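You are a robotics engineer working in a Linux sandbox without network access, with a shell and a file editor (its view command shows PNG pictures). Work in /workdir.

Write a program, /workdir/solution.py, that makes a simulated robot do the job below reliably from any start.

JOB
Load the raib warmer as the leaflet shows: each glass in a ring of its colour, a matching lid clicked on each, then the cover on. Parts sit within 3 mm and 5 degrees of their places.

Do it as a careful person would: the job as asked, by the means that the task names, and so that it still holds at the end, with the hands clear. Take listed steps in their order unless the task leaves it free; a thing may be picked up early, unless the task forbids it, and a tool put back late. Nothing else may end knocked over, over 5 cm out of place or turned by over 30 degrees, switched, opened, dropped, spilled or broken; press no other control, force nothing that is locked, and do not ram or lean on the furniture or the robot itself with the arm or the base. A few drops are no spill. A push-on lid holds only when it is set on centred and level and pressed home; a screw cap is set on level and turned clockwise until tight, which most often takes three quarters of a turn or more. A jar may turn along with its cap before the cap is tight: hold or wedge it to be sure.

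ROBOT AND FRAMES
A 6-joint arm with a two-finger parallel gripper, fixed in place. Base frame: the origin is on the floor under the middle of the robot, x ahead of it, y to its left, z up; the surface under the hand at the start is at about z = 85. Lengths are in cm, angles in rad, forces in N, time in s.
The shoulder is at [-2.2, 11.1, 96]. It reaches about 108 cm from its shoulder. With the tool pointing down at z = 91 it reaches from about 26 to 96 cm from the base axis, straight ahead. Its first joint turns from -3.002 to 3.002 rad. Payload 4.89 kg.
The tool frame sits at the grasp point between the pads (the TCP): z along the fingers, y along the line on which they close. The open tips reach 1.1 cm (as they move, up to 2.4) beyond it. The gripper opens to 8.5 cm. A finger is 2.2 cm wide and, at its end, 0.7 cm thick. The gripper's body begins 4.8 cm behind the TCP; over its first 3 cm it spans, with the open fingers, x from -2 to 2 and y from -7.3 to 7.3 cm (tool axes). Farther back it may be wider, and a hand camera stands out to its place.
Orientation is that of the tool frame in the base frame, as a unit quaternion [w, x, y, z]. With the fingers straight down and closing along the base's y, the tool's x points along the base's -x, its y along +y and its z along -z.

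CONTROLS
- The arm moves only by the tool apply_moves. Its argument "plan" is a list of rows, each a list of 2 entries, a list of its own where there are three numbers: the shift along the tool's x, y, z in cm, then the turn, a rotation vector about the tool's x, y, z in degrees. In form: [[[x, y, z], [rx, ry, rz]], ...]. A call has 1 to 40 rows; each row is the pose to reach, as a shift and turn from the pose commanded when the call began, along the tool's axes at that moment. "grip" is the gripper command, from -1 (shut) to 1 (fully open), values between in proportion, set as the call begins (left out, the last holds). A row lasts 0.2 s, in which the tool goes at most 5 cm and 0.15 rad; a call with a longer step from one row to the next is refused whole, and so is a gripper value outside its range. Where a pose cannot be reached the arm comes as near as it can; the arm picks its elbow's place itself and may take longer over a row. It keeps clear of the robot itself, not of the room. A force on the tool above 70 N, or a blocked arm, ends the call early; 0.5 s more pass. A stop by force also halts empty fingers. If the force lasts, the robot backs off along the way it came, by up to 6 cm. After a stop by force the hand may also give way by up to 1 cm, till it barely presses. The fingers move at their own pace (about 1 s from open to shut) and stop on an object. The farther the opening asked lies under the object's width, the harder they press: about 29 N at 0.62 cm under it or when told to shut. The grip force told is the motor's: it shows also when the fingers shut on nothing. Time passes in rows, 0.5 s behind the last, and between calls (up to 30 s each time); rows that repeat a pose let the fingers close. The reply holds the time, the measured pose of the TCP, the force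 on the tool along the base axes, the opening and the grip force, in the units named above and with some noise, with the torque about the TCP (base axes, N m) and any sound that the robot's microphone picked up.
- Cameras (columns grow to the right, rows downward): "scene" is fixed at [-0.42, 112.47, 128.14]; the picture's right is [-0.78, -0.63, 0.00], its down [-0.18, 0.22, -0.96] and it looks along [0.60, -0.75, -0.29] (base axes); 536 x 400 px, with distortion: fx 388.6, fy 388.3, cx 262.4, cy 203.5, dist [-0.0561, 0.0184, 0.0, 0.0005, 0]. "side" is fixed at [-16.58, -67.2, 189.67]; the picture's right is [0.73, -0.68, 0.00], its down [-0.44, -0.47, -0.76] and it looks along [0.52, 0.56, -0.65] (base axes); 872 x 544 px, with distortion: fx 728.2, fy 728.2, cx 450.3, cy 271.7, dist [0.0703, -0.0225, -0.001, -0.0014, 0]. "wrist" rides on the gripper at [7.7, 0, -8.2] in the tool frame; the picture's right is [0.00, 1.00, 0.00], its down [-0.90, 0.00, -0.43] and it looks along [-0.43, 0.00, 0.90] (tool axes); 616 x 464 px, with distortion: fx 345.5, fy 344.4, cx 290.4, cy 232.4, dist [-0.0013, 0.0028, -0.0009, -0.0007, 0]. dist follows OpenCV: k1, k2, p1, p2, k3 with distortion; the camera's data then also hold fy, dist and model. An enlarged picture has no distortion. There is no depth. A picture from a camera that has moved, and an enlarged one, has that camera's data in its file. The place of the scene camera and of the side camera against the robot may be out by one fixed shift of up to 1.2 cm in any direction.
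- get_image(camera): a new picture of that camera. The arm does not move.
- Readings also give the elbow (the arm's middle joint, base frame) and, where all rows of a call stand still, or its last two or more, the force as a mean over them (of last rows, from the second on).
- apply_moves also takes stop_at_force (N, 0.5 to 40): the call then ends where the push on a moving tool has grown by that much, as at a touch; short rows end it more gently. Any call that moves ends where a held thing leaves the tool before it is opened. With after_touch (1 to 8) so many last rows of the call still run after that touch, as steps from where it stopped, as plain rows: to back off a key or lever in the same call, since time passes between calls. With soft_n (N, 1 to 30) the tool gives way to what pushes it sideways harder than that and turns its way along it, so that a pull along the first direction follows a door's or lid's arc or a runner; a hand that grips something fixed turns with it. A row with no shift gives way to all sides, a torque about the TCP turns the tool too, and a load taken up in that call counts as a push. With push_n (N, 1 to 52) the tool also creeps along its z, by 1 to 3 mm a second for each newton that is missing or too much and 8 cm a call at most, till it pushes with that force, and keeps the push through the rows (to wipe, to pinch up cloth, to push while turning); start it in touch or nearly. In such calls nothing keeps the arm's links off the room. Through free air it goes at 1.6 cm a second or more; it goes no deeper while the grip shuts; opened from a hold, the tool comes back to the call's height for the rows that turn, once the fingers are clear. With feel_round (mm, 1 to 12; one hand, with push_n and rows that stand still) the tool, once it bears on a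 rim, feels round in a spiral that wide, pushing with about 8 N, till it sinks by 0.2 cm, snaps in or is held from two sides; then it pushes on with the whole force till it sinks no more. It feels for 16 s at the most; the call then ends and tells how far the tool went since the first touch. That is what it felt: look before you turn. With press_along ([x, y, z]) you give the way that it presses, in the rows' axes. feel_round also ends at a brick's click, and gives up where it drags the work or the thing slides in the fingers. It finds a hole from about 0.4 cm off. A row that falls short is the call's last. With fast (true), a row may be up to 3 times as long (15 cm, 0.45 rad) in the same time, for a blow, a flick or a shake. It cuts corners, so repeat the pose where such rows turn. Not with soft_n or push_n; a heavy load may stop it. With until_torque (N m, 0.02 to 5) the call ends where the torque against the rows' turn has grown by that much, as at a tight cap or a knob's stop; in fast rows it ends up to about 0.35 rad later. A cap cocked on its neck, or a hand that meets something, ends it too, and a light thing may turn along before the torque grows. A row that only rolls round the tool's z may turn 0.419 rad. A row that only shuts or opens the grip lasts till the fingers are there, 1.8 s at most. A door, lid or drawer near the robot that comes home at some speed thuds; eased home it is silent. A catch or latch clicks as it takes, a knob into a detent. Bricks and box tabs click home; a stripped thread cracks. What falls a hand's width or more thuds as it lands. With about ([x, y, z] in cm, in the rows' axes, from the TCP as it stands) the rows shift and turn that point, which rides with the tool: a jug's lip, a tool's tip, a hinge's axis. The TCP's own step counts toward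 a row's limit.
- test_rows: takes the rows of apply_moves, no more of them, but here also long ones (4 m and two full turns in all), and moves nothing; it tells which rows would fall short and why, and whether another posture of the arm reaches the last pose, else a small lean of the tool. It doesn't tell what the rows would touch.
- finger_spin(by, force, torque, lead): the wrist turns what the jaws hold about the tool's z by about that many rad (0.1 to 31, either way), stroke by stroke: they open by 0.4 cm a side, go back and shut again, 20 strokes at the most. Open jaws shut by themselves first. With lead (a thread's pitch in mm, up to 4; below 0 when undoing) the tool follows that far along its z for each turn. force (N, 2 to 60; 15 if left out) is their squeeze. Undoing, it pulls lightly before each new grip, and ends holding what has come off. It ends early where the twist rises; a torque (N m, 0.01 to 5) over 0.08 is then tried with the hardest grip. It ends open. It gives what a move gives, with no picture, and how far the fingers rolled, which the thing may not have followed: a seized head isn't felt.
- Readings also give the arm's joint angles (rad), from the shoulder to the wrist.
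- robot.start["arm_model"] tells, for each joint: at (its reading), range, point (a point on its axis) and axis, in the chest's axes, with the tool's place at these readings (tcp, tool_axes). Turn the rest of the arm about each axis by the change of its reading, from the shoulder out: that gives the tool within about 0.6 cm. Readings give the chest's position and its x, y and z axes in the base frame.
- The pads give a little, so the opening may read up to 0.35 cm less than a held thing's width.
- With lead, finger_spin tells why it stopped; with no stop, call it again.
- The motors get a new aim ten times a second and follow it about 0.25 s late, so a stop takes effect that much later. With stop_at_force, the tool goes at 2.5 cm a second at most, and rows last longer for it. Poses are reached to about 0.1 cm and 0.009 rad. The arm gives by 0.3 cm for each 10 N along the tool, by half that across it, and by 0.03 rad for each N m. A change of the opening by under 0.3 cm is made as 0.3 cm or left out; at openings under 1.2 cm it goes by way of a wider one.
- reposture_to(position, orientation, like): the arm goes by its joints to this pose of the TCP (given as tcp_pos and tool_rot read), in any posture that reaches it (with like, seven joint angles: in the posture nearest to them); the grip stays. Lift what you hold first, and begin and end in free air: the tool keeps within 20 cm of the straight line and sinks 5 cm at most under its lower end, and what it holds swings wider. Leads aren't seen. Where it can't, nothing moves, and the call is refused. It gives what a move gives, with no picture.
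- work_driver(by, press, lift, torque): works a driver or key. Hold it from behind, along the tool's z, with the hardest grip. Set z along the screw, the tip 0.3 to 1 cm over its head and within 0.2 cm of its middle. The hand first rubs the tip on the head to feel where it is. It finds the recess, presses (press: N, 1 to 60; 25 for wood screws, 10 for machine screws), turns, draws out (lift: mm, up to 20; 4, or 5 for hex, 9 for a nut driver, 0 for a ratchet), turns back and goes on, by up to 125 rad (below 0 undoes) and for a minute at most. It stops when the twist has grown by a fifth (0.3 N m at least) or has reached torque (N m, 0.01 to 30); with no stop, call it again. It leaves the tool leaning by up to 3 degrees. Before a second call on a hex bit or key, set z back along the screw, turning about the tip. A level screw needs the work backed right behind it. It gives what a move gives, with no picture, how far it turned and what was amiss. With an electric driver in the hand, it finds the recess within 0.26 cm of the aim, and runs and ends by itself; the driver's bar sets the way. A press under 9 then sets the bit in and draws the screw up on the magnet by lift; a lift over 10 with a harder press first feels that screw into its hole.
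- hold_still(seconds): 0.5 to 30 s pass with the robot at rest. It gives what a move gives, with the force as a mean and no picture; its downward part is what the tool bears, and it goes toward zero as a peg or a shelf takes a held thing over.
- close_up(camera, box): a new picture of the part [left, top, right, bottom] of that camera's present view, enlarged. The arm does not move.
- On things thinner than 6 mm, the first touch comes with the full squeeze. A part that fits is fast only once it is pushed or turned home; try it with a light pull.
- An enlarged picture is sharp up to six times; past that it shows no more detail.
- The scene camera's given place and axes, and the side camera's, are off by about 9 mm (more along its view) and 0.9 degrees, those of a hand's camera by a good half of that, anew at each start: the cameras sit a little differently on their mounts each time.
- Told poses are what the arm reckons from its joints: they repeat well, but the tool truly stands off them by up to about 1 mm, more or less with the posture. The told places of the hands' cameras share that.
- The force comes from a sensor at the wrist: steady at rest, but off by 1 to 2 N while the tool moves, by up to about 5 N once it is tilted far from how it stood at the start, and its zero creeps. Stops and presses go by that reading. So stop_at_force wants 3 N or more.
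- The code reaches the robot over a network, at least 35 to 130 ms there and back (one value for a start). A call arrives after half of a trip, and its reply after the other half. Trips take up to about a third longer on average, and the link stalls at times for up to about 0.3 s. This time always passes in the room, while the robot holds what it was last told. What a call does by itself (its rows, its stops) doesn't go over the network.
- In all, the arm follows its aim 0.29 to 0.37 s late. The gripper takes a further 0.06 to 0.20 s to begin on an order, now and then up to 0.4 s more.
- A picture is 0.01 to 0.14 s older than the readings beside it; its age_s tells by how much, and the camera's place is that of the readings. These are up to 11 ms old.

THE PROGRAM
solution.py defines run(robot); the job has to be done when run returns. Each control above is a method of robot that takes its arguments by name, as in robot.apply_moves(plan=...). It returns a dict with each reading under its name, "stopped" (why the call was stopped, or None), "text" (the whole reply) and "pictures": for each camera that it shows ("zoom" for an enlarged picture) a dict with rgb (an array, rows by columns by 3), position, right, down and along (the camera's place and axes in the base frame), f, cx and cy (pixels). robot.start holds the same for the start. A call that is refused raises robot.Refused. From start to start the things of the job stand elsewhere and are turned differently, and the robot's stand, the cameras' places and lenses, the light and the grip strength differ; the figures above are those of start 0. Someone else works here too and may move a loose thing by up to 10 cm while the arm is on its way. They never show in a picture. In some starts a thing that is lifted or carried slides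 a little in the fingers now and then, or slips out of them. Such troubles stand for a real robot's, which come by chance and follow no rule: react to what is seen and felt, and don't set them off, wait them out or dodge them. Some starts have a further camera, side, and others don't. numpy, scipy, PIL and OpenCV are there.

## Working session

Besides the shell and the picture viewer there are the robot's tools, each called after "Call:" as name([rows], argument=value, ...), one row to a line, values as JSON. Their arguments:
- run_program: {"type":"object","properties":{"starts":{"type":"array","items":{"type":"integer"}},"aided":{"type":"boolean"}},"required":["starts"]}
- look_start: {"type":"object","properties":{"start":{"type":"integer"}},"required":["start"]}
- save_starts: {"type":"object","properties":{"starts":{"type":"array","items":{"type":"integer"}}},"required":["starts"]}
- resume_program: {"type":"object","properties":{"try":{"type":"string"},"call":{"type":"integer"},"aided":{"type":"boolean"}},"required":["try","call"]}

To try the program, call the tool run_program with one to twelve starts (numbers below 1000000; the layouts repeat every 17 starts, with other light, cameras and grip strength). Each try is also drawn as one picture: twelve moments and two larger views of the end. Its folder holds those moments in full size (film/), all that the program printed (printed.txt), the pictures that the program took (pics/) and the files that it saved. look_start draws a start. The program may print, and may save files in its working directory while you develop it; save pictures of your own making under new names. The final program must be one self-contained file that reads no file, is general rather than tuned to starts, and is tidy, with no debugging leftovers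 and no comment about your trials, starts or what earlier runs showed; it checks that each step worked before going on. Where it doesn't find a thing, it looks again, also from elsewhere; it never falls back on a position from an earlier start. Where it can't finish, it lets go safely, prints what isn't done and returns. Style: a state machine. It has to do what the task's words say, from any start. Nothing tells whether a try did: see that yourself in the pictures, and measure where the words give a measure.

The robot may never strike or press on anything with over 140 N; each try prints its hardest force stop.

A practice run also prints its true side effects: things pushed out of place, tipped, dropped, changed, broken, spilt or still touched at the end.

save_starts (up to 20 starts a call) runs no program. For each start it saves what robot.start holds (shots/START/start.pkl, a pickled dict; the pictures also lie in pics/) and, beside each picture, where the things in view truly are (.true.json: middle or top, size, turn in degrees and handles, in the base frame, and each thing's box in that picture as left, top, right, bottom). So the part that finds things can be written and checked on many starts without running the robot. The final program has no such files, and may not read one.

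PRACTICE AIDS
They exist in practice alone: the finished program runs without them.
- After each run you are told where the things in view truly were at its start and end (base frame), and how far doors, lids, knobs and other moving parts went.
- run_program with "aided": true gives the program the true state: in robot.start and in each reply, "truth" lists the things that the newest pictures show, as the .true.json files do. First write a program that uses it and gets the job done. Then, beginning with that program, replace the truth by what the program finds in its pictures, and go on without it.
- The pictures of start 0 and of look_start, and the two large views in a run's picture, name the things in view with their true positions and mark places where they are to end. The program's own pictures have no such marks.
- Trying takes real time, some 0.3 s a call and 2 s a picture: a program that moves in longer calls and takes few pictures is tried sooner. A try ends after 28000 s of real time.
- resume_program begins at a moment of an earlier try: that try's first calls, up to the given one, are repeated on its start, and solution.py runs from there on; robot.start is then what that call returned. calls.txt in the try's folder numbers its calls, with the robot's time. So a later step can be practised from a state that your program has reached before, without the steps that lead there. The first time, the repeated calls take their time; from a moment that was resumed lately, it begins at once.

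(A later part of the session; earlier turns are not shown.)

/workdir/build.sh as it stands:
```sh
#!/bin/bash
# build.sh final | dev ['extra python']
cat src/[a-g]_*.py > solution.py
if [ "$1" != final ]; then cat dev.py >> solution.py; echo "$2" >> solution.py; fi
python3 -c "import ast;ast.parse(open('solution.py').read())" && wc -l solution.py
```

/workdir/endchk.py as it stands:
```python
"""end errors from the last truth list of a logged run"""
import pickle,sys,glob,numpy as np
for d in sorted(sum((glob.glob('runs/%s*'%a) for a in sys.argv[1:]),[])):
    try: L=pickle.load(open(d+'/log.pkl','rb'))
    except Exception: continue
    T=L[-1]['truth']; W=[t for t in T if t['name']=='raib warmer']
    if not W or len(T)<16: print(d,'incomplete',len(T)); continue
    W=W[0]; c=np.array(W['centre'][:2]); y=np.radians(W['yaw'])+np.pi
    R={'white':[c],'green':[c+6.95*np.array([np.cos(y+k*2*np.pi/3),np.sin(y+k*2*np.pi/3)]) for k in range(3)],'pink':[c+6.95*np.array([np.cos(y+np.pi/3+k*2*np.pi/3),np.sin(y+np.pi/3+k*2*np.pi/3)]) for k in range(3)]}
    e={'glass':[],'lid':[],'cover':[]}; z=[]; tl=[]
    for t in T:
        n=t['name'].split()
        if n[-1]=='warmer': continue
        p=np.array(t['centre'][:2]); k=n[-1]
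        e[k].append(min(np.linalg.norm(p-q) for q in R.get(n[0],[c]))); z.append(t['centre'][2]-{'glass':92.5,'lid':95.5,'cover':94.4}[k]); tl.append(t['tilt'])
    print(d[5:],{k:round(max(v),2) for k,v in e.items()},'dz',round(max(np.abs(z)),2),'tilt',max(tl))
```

```bash
cd /workdir && python3 endchk.py 023 024 025 026 028 029 2>/dev/null | sed 's/np.float64//g'; cat dev.py
```

```text
023_start129 {'glass': (0.11), 'lid': (39.64), 'cover': (25.5)} dz 9.9 tilt 180
024_start155 {'glass': (0.16), 'lid': (0.16), 'cover': (0.14)} dz 0.0 tilt 0
024_start156 {'glass': (0.21), 'lid': (0.21), 'cover': (0.14)} dz 0.0 tilt 0
024_start157 {'glass': (0.25), 'lid': (0.25), 'cover': (0.3)} dz 0.0 tilt 0
024_start158 {'glass': (0.2), 'lid': (0.2), 'cover': (0.0)} dz 0.0 tilt 0
024_start159 {'glass': (42.41), 'lid': (49.04), 'cover': (25.5)} dz 9.9 tilt 90
024_start160 {'glass': (0.14), 'lid': (0.14), 'cover': (0.0)} dz 0.0 tilt 0
024_start161 {'glass': (0.14), 'lid': (0.14), 'cover': (0.3)} dz 0.0 tilt 0
024_start162 {'glass': (0.2), 'lid': (0.2), 'cover': (0.14)} dz 0.0 tilt 0
024_start163 {'glass': (0.21), 'lid': (0.21), 'cover': (0.1)} dz 0.0 tilt 0
024_start164 {'glass': (0.18), 'lid': (0.18), 'cover': (0.1)} dz 0.0 tilt 0
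024_start166 {'glass': (44.64), 'lid': (55.56), 'cover': (26.77)} dz 9.9 tilt 90
024_start167 {'glass': (0.15), 'lid': (0.15), 'cover': (0.14)} dz 0.0 tilt 0
025_start159 {'glass': (0.18), 'lid': (0.18), 'cover': (0.1)} dz 0.0 tilt 0
025_start166 {'glass': (0.15), 'lid': (0.15), 'cover': (0.1)} dz 0.0 tilt 0
025_start168 {'glass': (0.21), 'lid': (0.21), 'cover': (0.2)} dz 0.0 tilt 0
025_start169 {'glass': (38.4), 'lid': (47.53), 'cover': (25.5)} dz 9.9 tilt 0
025_start170 {'glass': (0.14), 'lid': (0.14), 'cover': (0.1)} dz 0.0 tilt 0
025_start171 {'glass': (0.12), 'lid': (0.12), 'cover': (0.14)} dz 0.0 tilt 0
025_start172 {'glass': (0.16), 'lid': (0.16), 'cover': (0.1)} dz 0.0 tilt 0
025_start173 {'glass': (0.14), 'lid': (0.14), 'cover': (0.22)} dz 0.1 tilt 0
025_start174 {'glass': (0.14), 'lid': (0.14), 'cover': (0.28)} dz 0.0 tilt 0
025_start175 {'glass': (0.14), 'lid': (0.14), 'cover': (0.0)} dz 0.0 tilt 0
025_start176 {'glass': (0.14), 'lid': (0.14), 'cover': (0.22)} dz 0.0 tilt 0
025_start177 {'glass': (0.21), 'lid': (0.21), 'cover': (0.22)} dz 0.0 tilt 0
026_start169 {'glass': (0.12), 'lid': (0.12), 'cover': (0.1)} dz 0.0 tilt 0
026_start178 {'glass': (0.15), 'lid': (0.15), 'cover': (0.14)} dz 0.0 tilt 0
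026_start179 {'glass': (0.1), 'lid': (0.1), 'cover': (0.0)} dz 0.0 tilt 0
026_start180 {'glass': (0.19), 'lid': (0.19), 'cover': (0.22)} dz 0.0 tilt 0
026_start181 {'glass': (0.18), 'lid': (0.18), 'cover': (0.1)} dz 0.0 tilt 0
026_start182 {'glass': (0.08), 'lid': (0.08), 'cover': (0.1)} dz 0.0 tilt 0
026_start183 {'glass': (0.19), 'lid': (0.19), 'cover': (0.1)} dz 0.1 tilt 0
026_start184 {'glass': (0.18), 'lid': (0.18), 'cover': (0.22)} dz 0.0 tilt 0
026_start185 {'glass': (0.21), 'lid': (0.21), 'cover': (0.2)} dz 0.0 tilt 0
026_start186 {'glass': (0.22), 'lid': (0.22), 'cover': (0.1)} dz 0.0 tilt 0
026_start187 {'glass': (0.22), 'lid': (0.22), 'cover': (0.14)} dz 0.0 tilt 0
026_start188 {'glass': (0.17), 'lid': (0.17), 'cover': (0.1)} dz 0.0 tilt 0
029_start201 {'glass': (0.18), 'lid': (0.18), 'cover': (0.14)} dz 0.0 tilt 0
029_start211 {'glass': (0.21), 'lid': (0.21), 'cover': (0.14)} dz 0.0 tilt 0
029_start212 {'glass': (0.18), 'lid': (0.18), 'cover': (0.0)} dz 0.0 tilt 0
029_start213 {'glass': (0.2), 'lid': (0.2), 'cover': (0.1)} dz 0.0 tilt 0
029_start214 {'glass': (0.18), 'lid': (0.18), 'cover': (0.1)} dz 0.0 tilt 0
029_start215 {'glass': (0.18), 'lid': (0.18), 'cover': (0.14)} dz 0.0 tilt 0
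029_start216 {'glass': (0.14), 'lid': (0.14), 'cover': (0.0)} dz 0.0 tilt 0
029_start223 {'glass': (0.2), 'lid': (0.2), 'cover': (0.14)} dz 0.0 tilt 0
029_start224 {'glass': (0.14), 'lid': (0.14), 'cover': (0.14)} dz 0.0 tilt 0
029_start225 {'glass': (0.14), 'lid': (0.14), 'cover': (0.0)} dz 0.0 tilt 0
029_start226 {'glass': (0.14), 'lid': (0.14), 'cover': (0.2)} dz 0.0 tilt 0
029_start227 {'glass': (0.12), 'lid': (0.12), 'cover': (0.14)} dz 0.1 tilt 0


# ======== development wrapper
import pickle, time, traceback
np.set_printoptions(precision=2, suppress=True, linewidth=200)
STOP_AFTER = None
import builtins
_out = []
def print(*a):
    _out.append(' '.join(map(str, a)))
    with open('dev.txt', 'a') as f: f.write(_out[-1] + '\n')
class Proxy:
    def __init__(s, robot):
        s.r = robot; s.start = robot.start; s.Refused = robot.Refused; s.truth = []; s.log = []; s.n = 0; s.state = ''; s.job = None
    def __getattr__(s, name):
        f = getattr(s.r, name)
        def call(**kw):
            o = f(**kw); s.n += 1
            if name in ('get_image', 'close_up'):
                s.truth = o.get('truth', []); j = s.job
                s.log.append(dict(state=s.state, n=s.n, kind=name, tool=(j.arm.pose.position, j.arm.pose.axes), gap=j.arm.gap, truth=s.truth, step=j.step, done=len(j.done),
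                                  hold=None if j.hold is None else (j.hold.position, j.hold.axes), mount=j.mount,
                                  thing=None if j.thing is None else (j.thing.kind, j.thing.colour, j.thing.pose.position, j.thing.pose.axes),
                                  warmer=None if j.warmer is None else (j.warmer.pose.position, j.warmer.pose.axes)))
            elif name == 'apply_moves':
                ex = [l[:70] for l in o['text'].split('\n') if not l.startswith(('clock','tcp_pos','tool_rot','force','ft_t','finger_gap','gripper_f','joint','elbow','chest','mean force','stops so far'))]
                if ex or 'stop_at_force' in kw or 'push_n' in kw: print('   ~', s.n, np.array(o['tcp_pos']), 'F', o['force'], 'gap', o['finger_gap'], [e.replace('the force on the tool changed by as much as was asked; the commanded','force')[:60] if 'force on the tool changed' not in e else e[:18] for e in ex])
            return o
        return call
def tname(t): return t['name'].replace('raib ', '').replace('warmer cover', 'cover')
def err(px, thing):
    c = [t for t in px.truth if tname(t) == thing.name]
    if not c: return 'no truth'
    t = min(c, key=lambda t: np.linalg.norm(thing.middle - t['centre']))
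    return 'err %s tilt %.0f/%s' % (thing.middle - t['centre'], np.degrees(thing.tilt), t['tilt'])
class DevJob(Job):
    def track_warmer(s, views):
        p = s.warmer.pose.position; ok = Job.track_warmer(s, views)
        print('   warmer', ok, 's%.2f' % s.warmer.support, 'moved', s.warmer.pose.position - p, err(s.robot, s.warmer)); return ok
    def measure_hold(s, view):
        h = s.held(); Job.measure_hold(s, view); k = s.held()
        print('   hold s%.2f' % edge_support(View(*s._last), k.kind, k.pose), 'change', s.arm.pose.axes.T @ (k.middle - h.middle), '%.1f' % np.degrees(angle_between(h.pose.axis, k.pose.axis)), err(s.robot, k))
    def look(s):
        picture = s.arm.picture(); s.robot.log[-1]['tool'] = (s.arm.pose.position, s.arm.pose.axes); s._last = (picture, s.mount, s.arm.pose, s.arm.gap)
        return View(*s._last)
    def still_there(s, v):
        p = s.thing.middle; ok = Job.still_there(s, v)
        print('   there', ok, 's%.2f' % edge_support(View(*s._last), s.thing.kind, s.thing.pose), 'moved', s.thing.middle - p, err(s.robot, s.thing)); return ok
    def inspect(s):
        t = Job.inspect(s); print('   inspect s%.2f' % t.support, 'off', t.top - s.seated(s.step).top, err(s.robot, t)); return t
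RESUME = None
_snaps = []
def pk(t): return t and (t.kind, t.pose.position, t.pose.axes, t.colour, t.support)
def unpk(a): return a and Thing(a[0], Pose(a[1], a[2]), a[3], [], a[4])
def snap(s, name):
    _snaps.append(dict(n=s.robot.n, state=name, done=list(s.done), loose=[pk(t) for t in s.loose], thing=pk(s.thing), ti=s.loose.index(s.thing) if s.thing in s.loose else None,
        hold=s.hold and (s.hold.position, s.hold.axes), taken=s.taken_at and (s.taken_at.position, s.taken_at.axes), goal=s.goal, warmer=pk(s.warmer), mount=s.mount, surveys=s.surveys))
def restore(px, where, n, state=None):
    S = pickle.load(open('/workdir/runs/%s/snaps.pkl' % where, 'rb')); px.start = S['start']; job = DevJob(px); px.job = job
    d = [d for d in S['snaps'] if d['n'] == n and state in (None, d['state'])][-1]; px.n = n
    job.done, job.goal, job.mount, job.surveys, job.warmer = d['done'], d['goal'], d['mount'], d['surveys'], unpk(d['warmer'])
    job.loose = [unpk(t) for t in d['loose']]; job.thing = unpk(d['thing']) if d['ti'] is None else job.loose[d['ti']]; job.hold = d['hold'] and Pose(*d['hold']); job.taken_at = d.get('taken') and Pose(*d['taken'])
    job.ground = Ground(job.warmer, None); job.ground.__dict__.update(S['ground']); job.ground.board = Pose(*job.ground.board)
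    job.arm.take(px.hold_still(seconds=0.5)); first = getattr(job, d['state'])
    def once():
        del job.find_warmer; return first
    job.find_warmer = once
    return job
def wrap(name):
    def f(s):
        s.robot.state = name; t0 = time.process_time(); n0 = s.robot.n
        snap(s, name)
        if STOP_AFTER and STOP_AFTER(s, name): return None
        try: nxt = getattr(Job, name)(s)
        except Trouble as e:
            print('TROUBLE in', name, 'call', s.robot.n, e); raise
        info = ''
        if name == 'calibrate': info = '%s %s s%.2f %s' % (s.mount[:3], np.degrees(s.mount[3:]), s.warmer.support, err(s.robot, s.warmer))
        if name in ('survey', 'relocate'): info = ''.join('\n      %s s%.2f %s tilt %.0f' % (t.name, t.support, t.middle, np.degrees(t.tilt)) for t in s.loose)
        if name in ('approach', 'study'): info = '%s %s %s' % (s.thing.name, s.thing.middle, err(s.robot, s.thing))
        if name == 'park': info = 'tilt %.0f lean %.0f' % (np.degrees(s.thing.tilt), np.degrees(angle_between(s.arm.pose.axis, -UP)))
        if name == 'grip' and s.hold: info = 'gap %s lean %.0f pitch %.0f roll %.0f' % (s.arm.gap, np.degrees(angle_between(s.arm.pose.axis, -UP)), np.degrees(angle_between(s.hold.axis, -UP)), np.degrees(s.arm.posture(s.arm.pose)[5]))
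        if name == 'aim' and nxt == s.set_in:
            info = 'goal %s' % s.goal
            if s.step[0] == 'lid': info += ' glass ' + err(s.robot, replace(s.seated(('glass', s.step[1])), pose=Pose(s.goal - UP * LID_SEAT, np.eye(3))))
        if name == 'choose': info = s.thing.name
        if name != 'choose' or s.thing.name != step_name(s.step): print('%s [%d] %.1fs %s' % (name, n0, time.process_time() - t0, info))
        return nxt
    return f
for _n in [n for n in ('find_warmer calibrate survey choose approach grip aim set_in press_held press_top check park recover give_up withdraw follow_warmer review relocate study pull_test').split() if hasattr(Job, n)]: setattr(DevJob, _n, wrap(_n))
def run(robot):
    px = Proxy(robot); job = restore(px, *RESUME) if RESUME else DevJob(px); px.job = job
    try: job.run()
    except Exception: traceback.print_exc(); print(traceback.format_exc())
    print('END done', len(job.done), 'calls', px.n, 'clock', job.arm.reply.get('clock'))
    builtins.print(_out[-1], 'troubles', sum(l.startswith('TROUBLE') for l in _out))
    pickle.dump(px.log, open('log.pkl', 'wb'))
    start = {k: v for k, v in px.start.items() if k not in ('pictures', 'truth')}; start['pictures'] = {'wrist': {k: v for k, v in px.start['pictures']['wrist'].items() if k != 'rgb'}}
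    g = job.ground and dict(job.ground.__dict__, board=(job.ground.board.position, job.ground.board.axes))
    pickle.dump(dict(start=start, snaps=_snaps, ground=g), open('snaps.pkl', 'wb'))
```

```bash
cd /workdir && for d in runs/030_*; do echo $d; tail -12 $d/calls.txt | awk '{printf "%s ", $2-p; p=$2} END{print ""}'; done; ./build.sh dev; grep -h -A3 'aim .*goal \[.*\]$' runs/02[5-9]*/dev.txt | grep -c 'since the first touch'
```

```text
runs/030_start230
632.6 1.2 3.3 0.1 1.3 5.9 1.3 1.2 1.8 2.2 0.1 1.2 
runs/030_start231
716.3 1.1 3.1 0.1 1.2 5.8 1.1 1.1 1.5 2.1 0 1.2 
runs/030_start232
700 1.2 3.2 0.1 1.3 5.8 1.5 1.2 1.9 2.2 0.1 1.1 
runs/030_start233
685.1 1 3.2 0 1.3 5.8 1.2 1.1 1.7 2 0.1 1.1 
runs/030_start234
734.6 4.5 2.1 0.1 1.3 5.8 1.2 1.2 1.5 2.2 0.1 1.2 
runs/030_start235
820.9 1 3.2 0.1 1.2 5.9 1.3 1.1 1.5 2.1 0 1.2 
runs/030_start236
591.8 3.2 0.1 1.4 4.7 17.4 1.7 1.2 1.5 2.2 0 1.2 
runs/030_start237
663.9 1.1 3.2 0.1 1.3 5.9 1.3 1.2 1.5 2.2 0 1.2 
runs/030_start238
637.1 1.1 3.2 0.1 1.3 5.8 1.1 1.2 1.5 2.1 0.1 1.2 
runs/030_start239
671 1.2 3.2 0.1 1.3 5.8 1.4 1.1 1.6 2.1 0.1 1.2 
runs/030_start240
827.9 3.5 2.4 0 1.3 5.5 1.3 1.1 1.5 2.1 0 1.2 
runs/030_start241
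657 1.2 4 0.2 1.3 5.9 1.2 1.1 1.6 2.1 0.2 1.2 
1822 solution.py
6
```

Call:
run_program(starts=[236,253,270,287,304,321], aided=true)

```text
start 236: the program ran to its end; ended at 901 s after 439 calls; force stops 0; side effects: none; picture: runs/031_start236/film.png
truly, at the start (base frame, cm): raib warmer middle [69.2, 1.5, 88.5], turned -90.0 degrees; white raib glass middle [78.3, -43.8, 89.3], turned -109.0 degrees; pink raib glass middle [72.2, -18.1, 89.3], turned 163.0 degrees; green raib glass middle [80.1, -25.6, 89.3], turned 81.0 degrees; pink raib glass middle [62.2, -35.6, 89.3], turned -169.0 degrees; green raib glass middle [69.2, -32.0, 89.3], turned -90.0 degrees; pink raib glass middle [80.4, -33.2, 89.3], turned -123.0 degrees; green raib glass middle [63.6, -42.5, 89.3], turned 3.0 degrees; warmer cover middle [69.2, 27.0, 91.2], turned -90.0 degrees; white lid middle [66.6, 54.9, 85.6], turned 86.0 degrees; pink lid middle [76.3, 46.0, 86.8], turned -164.0 degrees; green lid middle [64.0, 42.7, 86.8], turned -67.0 degrees; pink lid middle [60.3, -26.7, 86.8], turned 132.0 degrees; green lid middle [61.0, -16.0, 86.8], turned -90.0 degrees; pink lid middle [71.0, -42.1, 86.8], turned -91.0 degrees; green lid middle [49.6, -27.0, 85.6], turned -96.0 degrees
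truly, at the end (base frame, cm): raib warmer middle [69.2, 1.5, 88.5], turned -90.0 degrees; white raib glass middle [69.3, 1.5, 92.5], turned -87.0 degrees; pink raib glass middle [63.2, 4.9, 92.5], turned 163.0 degrees; green raib glass middle [63.2, -1.9, 92.5], turned 110.0 degrees; pink raib glass middle [75.2, 5.0, 92.5], turned 161.0 degrees; green raib glass middle [69.2, 8.5, 92.5], turned -121.0 degrees; pink raib glass middle [69.1, -5.3, 92.5], turned -164.0 degrees; green raib glass middle [75.1, -2.0, 92.5], turned 12.0 degrees; warmer cover middle [69.3, 1.5, 94.4], turned -90.0 degrees; white lid middle [69.3, 1.5, 95.5], turned 86.0 degrees; pink lid middle [69.1, -5.3, 95.5], turned -165.0 degrees; green lid middle [69.2, 8.5, 95.5], turned -57.0 degrees; pink lid middle [75.2, 5.0, 95.5], turned 127.0 degrees; green lid middle [63.2, -1.9, 95.5], turned -130.0 degrees; pink lid middle [63.2, 4.9, 95.5], turned -90.0 degrees; green lid middle [75.1, -2.0, 95.5], turned -156.0 degrees
END done 15 calls 439 clock 901.0 troubles 4

start 253: the program ran to its end; ended at 605 s after 330 calls; force stops 0; side effects: none; picture: runs/031_start253/film.png
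truly, at the start (base frame, cm): raib warmer middle [69.2, 1.5, 88.5], turned -90.0 degrees; white raib glass middle [78.3, -43.8, 89.3], turned -109.0 degrees; pink raib glass middle [72.2, -18.1, 89.3], turned 163.0 degrees; green raib glass middle [80.1, -25.6, 89.3], turned 81.0 degrees; pink raib glass middle [62.2, -35.6, 89.3], turned -169.0 degrees; green raib glass middle [69.2, -32.0, 89.3], turned -90.0 degrees; pink raib glass middle [80.4, -33.2, 89.3], turned -123.0 degrees; green raib glass middle [63.6, -42.5, 89.3], turned 3.0 degrees; warmer cover middle [69.2, 27.0, 91.2], turned -90.0 degrees; white lid middle [66.6, 54.9, 85.6], turned 86.0 degrees; pink lid middle [76.3, 46.0, 86.8], turned -164.0 degrees; green lid middle [64.0, 42.7, 86.8], turned -67.0 degrees; pink lid middle [60.3, -26.7, 86.8], turned 132.0 degrees; green lid middle [61.0, -16.0, 86.8], turned -90.0 degrees; pink lid middle [71.0, -42.1, 86.8], turned -91.0 degrees; green lid middle [49.6, -27.0, 85.6], turned -96.0 degrees
truly, at the end (base frame, cm): raib warmer middle [69.2, 1.5, 88.5], turned -90.0 degrees; white raib glass middle [69.1, 1.6, 92.5], turned -108.0 degrees; pink raib glass middle [69.1, -5.4, 92.5], turned 124.0 degrees; green raib glass middle [69.1, 8.4, 92.5], turned -10.0 degrees; pink raib glass middle [75.1, 5.0, 92.5], turned -139.0 degrees; green raib glass middle [63.2, -2.0, 92.5], turned -91.0 degrees; pink raib glass middle [63.1, 4.9, 92.5], turned -124.0 degrees; green raib glass middle [75.1, -1.9, 92.5], turned 64.0 degrees; warmer cover middle [69.2, 1.5, 94.4], turned -90.0 degrees; white lid middle [69.1, 1.6, 95.5], turned 84.0 degrees; pink lid middle [63.1, 4.9, 95.5], turned 180.0 degrees; green lid middle [69.1, 8.4, 95.5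], turned 63.0 degrees; pink lid middle [69.1, -5.4, 95.5], turned 147.0 degrees; green lid middle [75.1, -1.9, 95.5], turned -88.0 degrees; pink lid middle [75.1, 5.0, 95.5], turned -31.0 degrees; green lid middle [63.2, -2.0, 95.5], turned -157.0 degrees
END done 15 calls 330 clock 604.8 troubles 0

start 270: the program ran to its end; ended at 575 s after 318 calls; force stops 0; side effects: none; picture: runs/031_start270/film.png
truly, at the start (base frame, cm): raib warmer middle [69.2, 1.5, 88.5], turned -90.0 degrees; white raib glass middle [78.3, -43.8, 89.3], turned -109.0 degrees; pink raib glass middle [72.2, -18.1, 89.3], turned 163.0 degrees; green raib glass middle [80.1, -25.6, 89.3], turned 81.0 degrees; pink raib glass middle [62.2, -35.6, 89.3], turned -169.0 degrees; green raib glass middle [69.2, -32.0, 89.3], turned -90.0 degrees; pink raib glass middle [80.4, -33.2, 89.3], turned -123.0 degrees; green raib glass middle [63.6, -42.5, 89.3], turned 3.0 degrees; warmer cover middle [69.2, 27.0, 91.2], turned -90.0 degrees; white lid middle [66.6, 54.9, 85.6], turned 86.0 degrees; pink lid middle [76.3, 46.0, 86.8], turned -164.0 degrees; green lid middle [64.0, 42.7, 86.8], turned -67.0 degrees; pink lid middle [60.3, -26.7, 86.8], turned 132.0 degrees; green lid middle [61.0, -16.0, 86.8], turned -90.0 degrees; pink lid middle [71.0, -42.1, 86.8], turned -91.0 degrees; green lid middle [49.6, -27.0, 85.6], turned -96.0 degrees
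truly, at the end (base frame, cm): raib warmer middle [69.2, 1.5, 88.5], turned -90.0 degrees; white raib glass middle [69.3, 1.6, 92.5], turned -109.0 degrees; pink raib glass middle [63.2, 4.9, 92.5], turned 162.0 degrees; green raib glass middle [75.2, -1.8, 92.5], turned 86.0 degrees; pink raib glass middle [75.2, 5.0, 92.5], turned -150.0 degrees; green raib glass middle [63.2, -1.9, 92.5], turned -90.0 degrees; pink raib glass middle [69.2, -5.3, 92.5], turned -102.0 degrees; green raib glass middle [69.1, 8.4, 92.5], turned 23.0 degrees; warmer cover middle [69.2, 1.6, 94.4], turned -90.0 degrees; white lid middle [69.3, 1.6, 95.5], turned 87.0 degrees; pink lid middle [63.2, 4.9, 95.5], turned 178.0 degrees; green lid middle [69.1, 8.4, 95.5], turned -58.0 degrees; pink lid middle [69.2, -5.3, 95.5], turned 148.0 degrees; green lid middle [63.2, -1.9, 95.5], turned -92.0 degrees; pink lid middle [75.2, 5.0, 95.5], turned -31.0 degrees; green lid middle [75.2, -1.8, 95.5], turned -95.0 degrees
END done 15 calls 318 clock 575.4 troubles 0

start 287: the program ran to its end; ended at 637 s after 325 calls; force stops 0; side effects: none; picture: runs/031_start287/film.png
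truly, at the start (base frame, cm): raib warmer middle [69.2, 1.5, 88.5], turned -90.0 degrees; white raib glass middle [78.3, -43.8, 89.3], turned -109.0 degrees; pink raib glass middle [72.2, -18.1, 89.3], turned 163.0 degrees; green raib glass middle [80.1, -25.6, 89.3], turned 81.0 degrees; pink raib glass middle [62.2, -35.6, 89.3], turned -169.0 degrees; green raib glass middle [69.2, -32.0, 89.3], turned -90.0 degrees; pink raib glass middle [80.4, -33.2, 89.3], turned -123.0 degrees; green raib glass middle [63.6, -42.5, 89.3], turned 3.0 degrees; warmer cover middle [69.2, 27.0, 91.2], turned -90.0 degrees; white lid middle [66.6, 54.9, 85.6], turned 86.0 degrees; pink lid middle [76.3, 46.0, 86.8], turned -164.0 degrees; green lid middle [64.0, 42.7, 86.8], turned -67.0 degrees; pink lid middle [60.3, -26.7, 86.8], turned 132.0 degrees; green lid middle [61.0, -16.0, 86.8], turned -90.0 degrees; pink lid middle [71.0, -42.1, 86.8], turned -91.0 degrees; green lid middle [49.6, -27.0, 85.6], turned -96.0 degrees
truly, at the end (base frame, cm): raib warmer middle [69.2, 1.5, 88.5], turned -90.0 degrees; white raib glass middle [69.2, 1.6, 92.5], turned -112.0 degrees; pink raib glass middle [63.3, 5.0, 92.5], turned 162.0 degrees; green raib glass middle [69.3, 8.6, 92.5], turned -10.0 degrees; pink raib glass middle [75.1, 4.9, 92.5], turned -155.0 degrees; green raib glass middle [63.2, -1.8, 92.5], turned -73.0 degrees; pink raib glass middle [69.3, -5.4, 92.5], turned -164.0 degrees; green raib glass middle [75.1, -1.9, 92.5], turned 80.0 degrees; warmer cover middle [69.1, 1.6, 94.4], turned -90.0 degrees; white lid middle [69.2, 1.6, 95.5], turned 86.0 degrees; pink lid middle [69.3, -5.4, 95.5], turned -165.0 degrees; green lid middle [69.3, 8.6, 95.5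], turned 62.0 degrees; pink lid middle [63.3, 5.0, 95.5], turned 70.0 degrees; green lid middle [63.2, -1.8, 95.5], turned 30.0 degrees; pink lid middle [75.1, 4.9, 95.5], turned -31.0 degrees; green lid middle [75.1, -1.9, 95.5], turned 11.0 degrees
END done 15 calls 325 clock 636.8 troubles 0

start 304: the program ran to its end; ended at 631 s after 337 calls; force stops 0; side effects: none; picture: runs/031_start304/film.png
truly, at the start (base frame, cm): raib warmer middle [69.2, 1.5, 88.5], turned -90.0 degrees; white raib glass middle [78.3, -43.8, 89.3], turned -109.0 degrees; pink raib glass middle [72.2, -18.1, 89.3], turned 163.0 degrees; green raib glass middle [80.1, -25.6, 89.3], turned 81.0 degrees; pink raib glass middle [62.2, -35.6, 89.3], turned -169.0 degrees; green raib glass middle [69.2, -32.0, 89.3], turned -90.0 degrees; pink raib glass middle [80.4, -33.2, 89.3], turned -123.0 degrees; green raib glass middle [63.6, -42.5, 89.3], turned 3.0 degrees; warmer cover middle [69.2, 27.0, 91.2], turned -90.0 degrees; white lid middle [66.6, 54.9, 85.6], turned 86.0 degrees; pink lid middle [76.3, 46.0, 86.8], turned -164.0 degrees; green lid middle [64.0, 42.7, 86.8], turned -67.0 degrees; pink lid middle [60.3, -26.7, 86.8], turned 132.0 degrees; green lid middle [61.0, -16.0, 86.8], turned -90.0 degrees; pink lid middle [71.0, -42.1, 86.8], turned -91.0 degrees; green lid middle [49.6, -27.0, 85.6], turned -96.0 degrees
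truly, at the end (base frame, cm): raib warmer middle [69.2, 1.5, 88.5], turned -90.0 degrees; white raib glass middle [69.3, 1.5, 92.5], turned -109.0 degrees; pink raib glass middle [63.2, 5.0, 92.5], turned 162.0 degrees; green raib glass middle [69.4, 8.4, 92.5], turned -10.0 degrees; pink raib glass middle [69.2, -5.4, 92.5], turned -179.0 degrees; green raib glass middle [63.3, -2.0, 92.5], turned -89.0 degrees; pink raib glass middle [75.2, 4.9, 92.5], turned -118.0 degrees; green raib glass middle [75.3, -2.0, 92.5], turned 63.0 degrees; warmer cover middle [69.2, 1.4, 94.4], turned -90.0 degrees; white lid middle [69.3, 1.5, 95.5], turned 90.0 degrees; pink lid middle [63.2, 5.0, 95.5], turned -180.0 degrees; green lid middle [69.4, 8.4, 95.5], turned 62.0 degrees; pink lid middle [69.2, -5.4, 95.5], turned 147.0 degrees; green lid middle [63.3, -2.0, 95.5], turned 30.0 degrees; pink lid middle [75.2, 4.9, 95.5], turned -31.0 degrees; green lid middle [75.3, -2.0, 95.5], turned 15.0 degrees
END done 15 calls 337 clock 630.6 troubles 0

start 321: the program ran to its end; ended at 609 s after 321 calls; force stops 0; side effects: none; picture: runs/031_start321/film.png
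truly, at the start (base frame, cm): raib warmer middle [69.2, 1.5, 88.5], turned -90.0 degrees; white raib glass middle [78.3, -43.8, 89.3], turned -109.0 degrees; pink raib glass middle [72.2, -18.1, 89.3], turned 163.0 degrees; green raib glass middle [80.1, -25.6, 89.3], turned 81.0 degrees; pink raib glass middle [62.2, -35.6, 89.3], turned -169.0 degrees; green raib glass middle [69.2, -32.0, 89.3], turned -90.0 degrees; pink raib glass middle [80.4, -33.2, 89.3], turned -123.0 degrees; green raib glass middle [63.6, -42.5, 89.3], turned 3.0 degrees; warmer cover middle [69.2, 27.0, 91.2], turned -90.0 degrees; white lid middle [66.6, 54.9, 85.6], turned 86.0 degrees; pink lid middle [76.3, 46.0, 86.8], turned -164.0 degrees; green lid middle [64.0, 42.7, 86.8], turned -67.0 degrees; pink lid middle [60.3, -26.7, 86.8], turned 132.0 degrees; green lid middle [61.0, -16.0, 86.8], turned -90.0 degrees; pink lid middle [71.0, -42.1, 86.8], turned -91.0 degrees; green lid middle [49.6, -27.0, 85.6], turned -96.0 degrees
truly, at the end (base frame, cm): raib warmer middle [69.2, 1.5, 88.5], turned -90.0 degrees; white raib glass middle [69.1, 1.6, 92.5], turned -110.0 degrees; pink raib glass middle [63.2, 5.0, 92.5], turned 161.0 degrees; green raib glass middle [69.1, 8.4, 92.5], turned -10.0 degrees; pink raib glass middle [69.1, -5.3, 92.5], turned -179.0 degrees; green raib glass middle [75.2, -2.0, 92.5], turned -31.0 degrees; pink raib glass middle [75.1, 5.0, 92.5], turned -117.0 degrees; green raib glass middle [63.3, -2.0, 92.5], turned 2.0 degrees; warmer cover middle [69.3, 1.4, 94.4], turned -92.0 degrees; white lid middle [69.1, 1.6, 95.5], turned 86.0 degrees; pink lid middle [63.2, 5.0, 95.5], turned 178.0 degrees; green lid middle [69.1, 8.4, 95.5],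 turned -57.0 degrees; pink lid middle [69.1, -5.3, 95.5], turned 147.0 degrees; green lid middle [75.2, -2.0, 95.5], turned -91.0 degrees; pink lid middle [75.1, 5.0, 95.5], turned -30.0 degrees; green lid middle [63.3, -2.0, 95.5], turned -95.0 degrees
END done 15 calls 321 clock 609.0 troubles 0
```

```bash
cd /workdir && grep -A7 'aim .*goal \[[^]]*\]$' runs/031*/dev.txt | grep -B3 -A4 'since the first' | cut -c1-220 | grep -v glass | head -60; echo; for d in runs/02[4-9]* runs/031*; do [ -f $d/dev.txt ] && tail -12 $d/dev.txt | grep -q 'since the first' && { echo $d; tail -14 $d/dev.txt | cut -c1-200; }; done
```

```text
runs/026_start180
approach [393] 0.2s cover [69.05 47.1  91.3 ] err [-0.15  0.1   0.1 ] tilt 0/0
   ~ 398 [69.11 47.08 96.62] F [-0.3, -0.5, -0.1] gap 4.73 []
   there True s0.60 moved [-0.06 -0.1  -0.01] err [-0.22  0.    0.08] tilt 0/0
grip [395] 0.2s gap 3.37 lean 0 pitch 0 roll -3
   hold s0.54 change [0.25 0.01 0.01] 0.2 err [-0.34 -0.27  0.25] tilt 1/2
   warmer True s0.61 moved [0.01 0.03 0.  ] err [-0.12 -0.    0.05] tilt 0/0
aim [401] 0.3s goal [69.08 21.6  89.45]
   ~ 405 [ 69.31  21.66 100.49] F [-2.1, -1.1, -0.5] gap 3.37 ['stopped in row 9: ']
   ~ 406 [ 68.9   21.47 100.02] F [1.6, 0.5, -1.4] gap 3.33 ['the tool went since the first touch: [-0.4, -0.15, -0.43]', 'stopped in row 2: it sank and bears again, or is held from t']
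set_in [403] 0.0s 
   inspect s0.57 off [-0.18 -0.08 -0.01] err [-0.1   0.01  0.1 ] tilt 0/0
check [409] 0.1s 
withdraw [411] 0.0s 
END done 15 calls 412 clock 816.4
```

```bash
cd /workdir && grep -B6 -A3 TROUBLE runs/031_start236/dev.txt | cut -c1-220
```

```text
   there True s0.79 moved [ 0.03  0.01 -0.  ] err [-0.11  0.03  0.16] tilt 0/0
approach [58] 0.3s pink glass [ 80.29 -33.17  89.46] err [-0.11  0.03  0.16] tilt 0/0
   ~ 63 [ 80.09 -33.18  91.49] F [0.4, 0.3, 0.1] gap 5.87 []
   there True s0.97 moved [-0.07 -0.   -0.01] err [-0.18  0.03  0.15] tilt 0/0
grip [60] 0.3s gap 4.52 lean 10 pitch 10 roll -35
   ~ 67 [ 78.43 -31.8  102.88] F [0.9, -0.2, 0.3] gap 1.12 ['stopped in row 5: the held thing left the tool; the commande']
TROUBLE in aim call 67 the arm was stopped (stopped in row 5: the held thing left the tool; the commanded pose is now the measured one)
pink glass: the arm was stopped (stopped in row 5: the held thing left the tool; the commanded pose is now the measured one)
recover [67] 0.0s 
relocate [69] 8.3s 
--
   ~ 125 [ 63.06 -42.96  89.89] F [-0.5, -0.1, 0.2] gap 5.87 []
   there True s0.60 moved [-0.04 -0.06  0.  ] err [ 0.37  0.38 -0.13] tilt 87/0
grip [122] 0.3s gap 4.69 lean 38 pitch 50 roll 65
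aim [128] 0.0s 
   hold s0.78 change [-0.47 -0.02 -0.03] 0.5 err [ 0.24 -0.1   0.07] tilt 1/87
   ~ 133 [41.76 24.31 88.3 ] F [0.2, -2.0, 1.9] gap 4.69 []
TROUBLE in park call 133 it was not set down
pink glass: it was not set down
recover [133] 0.0s 
   warmer True s0.73 moved [0.01 0.01 0.  ] err [-0.07  0.04  0.16] tilt 0/0
follow_warmer [134] 0.5s 
aim [139] 0.1s 
   hold s0.63 change [0.01 0.06 0.12] 0.6 err [-0.01  0.44 -0.04] tilt 1/88
   ~ 143 [42.92 22.71 88.31] F [0.4, 0.4, -1.3] gap 4.65 []
TROUBLE in park call 143 it was not set down
pink glass: it was not set down
recover [143] 0.0s 
   hold s0.62 change [-0.01 -0.01  0.05] 0.9 err [-0.18  0.36 -0.05] tilt 1/89
   ~ 148 [43.47 22.87 88.25] F [-0.5, 1.7, -1.2] gap 4.65 []
TROUBLE in park call 148 it was not set down
pink glass: it was not set down
recover [148] 0.0s 
   warmer True s0.73 moved [ 0.   -0.02  0.  ] err [-0.07  0.03  0.16] tilt 0/0
```

```bash
cd /workdir && sed -n '/TROUBLE in aim call 67/,/check \[2/p' runs/031_start236/dev.txt | cut -c1-200 | head -120
```

```text
TROUBLE in aim call 67 the arm was stopped (stopped in row 5: the held thing left the tool; the commanded pose is now the measured one)
pink glass: the arm was stopped (stopped in row 5: the held thing left the tool; the commanded pose is now the measured one)
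recover [67] 0.0s 
relocate [69] 8.3s 
      pink lid s0.92 [ 60.28 -26.63  87.01] tilt 0
      pink glass s0.86 [ 72.1  -18.1   89.46] tilt 0
      pink glass s0.85 [ 79.99 -34.15  89.46] tilt 0
      pink lid s0.85 [ 70.93 -41.99  87.01] tilt 0
      green glass s0.71 [ 69.13 -31.96  89.46] tilt 0
      green lid s0.97 [63.94 42.68 87.01] tilt 0
      green lid s0.97 [ 60.95 -15.97  87.01] tilt 0
      pink lid s0.94 [76.19 45.97 87.01] tilt 0
      green lid s0.91 [ 49.49 -26.97  85.81] tilt 0
      white lid s0.80 [66.56 54.81 85.81] tilt 0
      cover s0.75 [69.12 27.   91.41] tilt 0
      green glass s0.69 [ 79.97 -25.57  89.46] tilt 0
      pink glass s0.65 [ 62.   -35.64  88.82] tilt 90
      green glass s0.56 [ 63.62 -42.43  89.25] tilt 88
   there True s0.90 moved [-0.01  0.   -0.  ] err [-0.11  0.    0.16] tilt 0/0
approach [76] 0.1s pink glass [ 72.09 -18.1   89.46] err [-0.11  0.    0.16] tilt 0/0
   ~ 81 [ 72.05 -18.09  91.57] F [0.5, -0.2, 0.7] gap 5.91 []
   there True s0.93 moved [-0.05 -0.01 -0.01] err [-0.16 -0.01  0.15] tilt 0/0
grip [78] 0.2s gap 4.59 lean 0 pitch 0 roll -56
   hold s0.97 change [-0.05  0.05  0.03] 0.5 err [-0.08  0.01  0.12] tilt 1/1
   warmer True s0.84 moved [ 0.06 -0.01  0.  ] err [-0.02  0.    0.16] tilt 0/0
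aim [84] 0.2s goal [63.18  4.96 89.56]
   ~ 88 [63.19  4.86 94.79] F [0.5, 0.2, 0.9] gap 4.59 ['stopped in row 17:']
set_in [86] 0.0s 
   inspect s0.91 off [-0.04 -0.04  0.15] err [-0.15  0.01  0.31] tilt 0/0
check [91] 0.0s 
   there True s0.78 moved [-0.02 -0.01 -0.  ] err [-0.13  0.04  0.16] tilt 0/0
approach [93] 0.3s pink glass [ 79.97 -34.16  89.46] err [-0.13  0.04  0.16] tilt 0/0
   ~ 98 [ 79.77 -34.23  91.39] F [1.1, -0.4, 0.4] gap 5.87 []
   there True s0.98 moved [-0.05 -0.01 -0.  ] err [-0.18  0.03  0.16] tilt 0/0
grip [95] 0.3s gap 4.55 lean 15 pitch 15 roll -36
   hold s0.94 change [-0.16  0.04  0.14] 0.6 err [-0.06 -0.05  0.07] tilt 1/0
   warmer True s0.78 moved [-0.06  0.03  0.  ] err [-0.08  0.03  0.16] tilt 0/0
aim [101] 0.5s goal [69.12 -5.39 89.56]
   ~ 106 [68.92 -5.2  94.62] F [0.7, -0.7, 0.7] gap 4.55 ['stopped in row 17:']
set_in [104] 0.0s 
   inspect s0.79 off [-0.06  0.08  0.07] err [-0.13  0.08  0.22] tilt 0/0
check [109] 0.1s 
choose [111] 0.3s green glass
study [111] 0.4s green glass [ 63.92 -42.04  89.17] err [ 0.32  0.46 -0.13] tilt 87/0
   there True s0.54 moved [ 0.09 -0.01  0.  ] err [ 0.4   0.45 -0.13] tilt 87/0
approach [119] 0.3s green glass [ 64.   -42.05  89.17] err [ 0.4   0.45 -0.13] tilt 87/0
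   ~ 125 [ 63.06 -42.96  89.89] F [-0.5, -0.1, 0.2] gap 5.87 []
   there True s0.60 moved [-0.04 -0.06  0.  ] err [ 0.37  0.38 -0.13] tilt 87/0
grip [122] 0.3s gap 4.69 lean 38 pitch 50 roll 65
aim [128] 0.0s 
   hold s0.78 change [-0.47 -0.02 -0.03] 0.5 err [ 0.24 -0.1   0.07] tilt 1/87
   ~ 133 [41.76 24.31 88.3 ] F [0.2, -2.0, 1.9] gap 4.69 []
TROUBLE in park call 133 it was not set down
pink glass: it was not set down
recover [133] 0.0s 
   warmer True s0.73 moved [0.01 0.01 0.  ] err [-0.07  0.04  0.16] tilt 0/0
follow_warmer [134] 0.5s 
aim [139] 0.1s 
   hold s0.63 change [0.01 0.06 0.12] 0.6 err [-0.01  0.44 -0.04] tilt 1/88
   ~ 143 [42.92 22.71 88.31] F [0.4, 0.4, -1.3] gap 4.65 []
TROUBLE in park call 143 it was not set down
pink glass: it was not set down
recover [143] 0.0s 
   hold s0.62 change [-0.01 -0.01  0.05] 0.9 err [-0.18  0.36 -0.05] tilt 1/89
   ~ 148 [43.47 22.87 88.25] F [-0.5, 1.7, -1.2] gap 4.65 []
TROUBLE in park call 148 it was not set down
pink glass: it was not set down
recover [148] 0.0s 
   warmer True s0.73 moved [ 0.   -0.02  0.  ] err [-0.07  0.03  0.16] tilt 0/0
follow_warmer [149] 0.9s 
aim [156] 0.1s 
   hold s0.75 change [-0.39 -0.06 -0.31] 0.1 err [ 0.11 -0.25  0.54] tilt 0/90
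   ~ 162 [43.23 23.56 89.14] F [0.2, 0.8, 1.0] gap 4.55 ['stopped in row 6: ']
park [156] 2.1s tilt 90 lean 38
survey [165] 73.1s 
      green lid s0.96 [63.94 42.67 87.01] tilt 0
      green lid s0.96 [ 60.93 -15.94  86.86] tilt 0
      pink lid s0.95 [ 70.88 -42.04  87.01] tilt 0
      green lid s0.93 [ 49.49 -27.03  85.81] tilt 0
      pink lid s0.92 [76.21 45.96 87.01] tilt 0
      pink lid s0.87 [ 60.24 -26.68  87.01] tilt 0
      green glass s0.84 [ 69.09 -31.95  89.46] tilt 0
      white lid s0.83 [66.57 54.81 85.81] tilt 0
      green glass s0.81 [ 79.97 -25.54  89.46] tilt 0
      pink glass s0.80 [ 62.12 -35.57  89.46] tilt 0
      cover s0.70 [69.11 27.01 91.41] tilt 0
      green glass s0.69 [42.34 25.06 87.08] tilt 92
   there True s0.87 moved [-0.02 -0.02 -0.  ] err [-0.1   0.01  0.16] tilt 0/0
approach [189] 0.2s pink glass [ 62.1  -35.59  89.46] err [-0.1   0.01  0.16] tilt 0/0
   ~ 194 [ 62.09 -35.57  91.53] F [0.2, -0.4, 0.4] gap 5.87 []
   there True s0.95 moved [-0.04 -0.   -0.01] err [-0.14  0.01  0.15] tilt 0/0
grip [191] 0.2s gap 4.59 lean 0 pitch 0 roll -74
   hold s0.93 change [-0.03  0.05  0.05] 0.3 err [-0.06  0.01  0.15] tilt 1/0
   warmer True s0.94 moved [-0.02  0.    0.  ] err [-0.09  0.03  0.16] tilt 0/0
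aim [197] 0.4s goal [75.11  4.98 89.56]
   ~ 201 [75.09  4.91 94.78] F [0.0, -1.1, 1.1] gap 4.59 ['stopped in row 16:']
set_in [199] 0.0s 
   inspect s0.81 off [-0.12 -0.02  0.07] err [-0.11  0.07  0.23] tilt 0/0
check [204] 0.1s 
```

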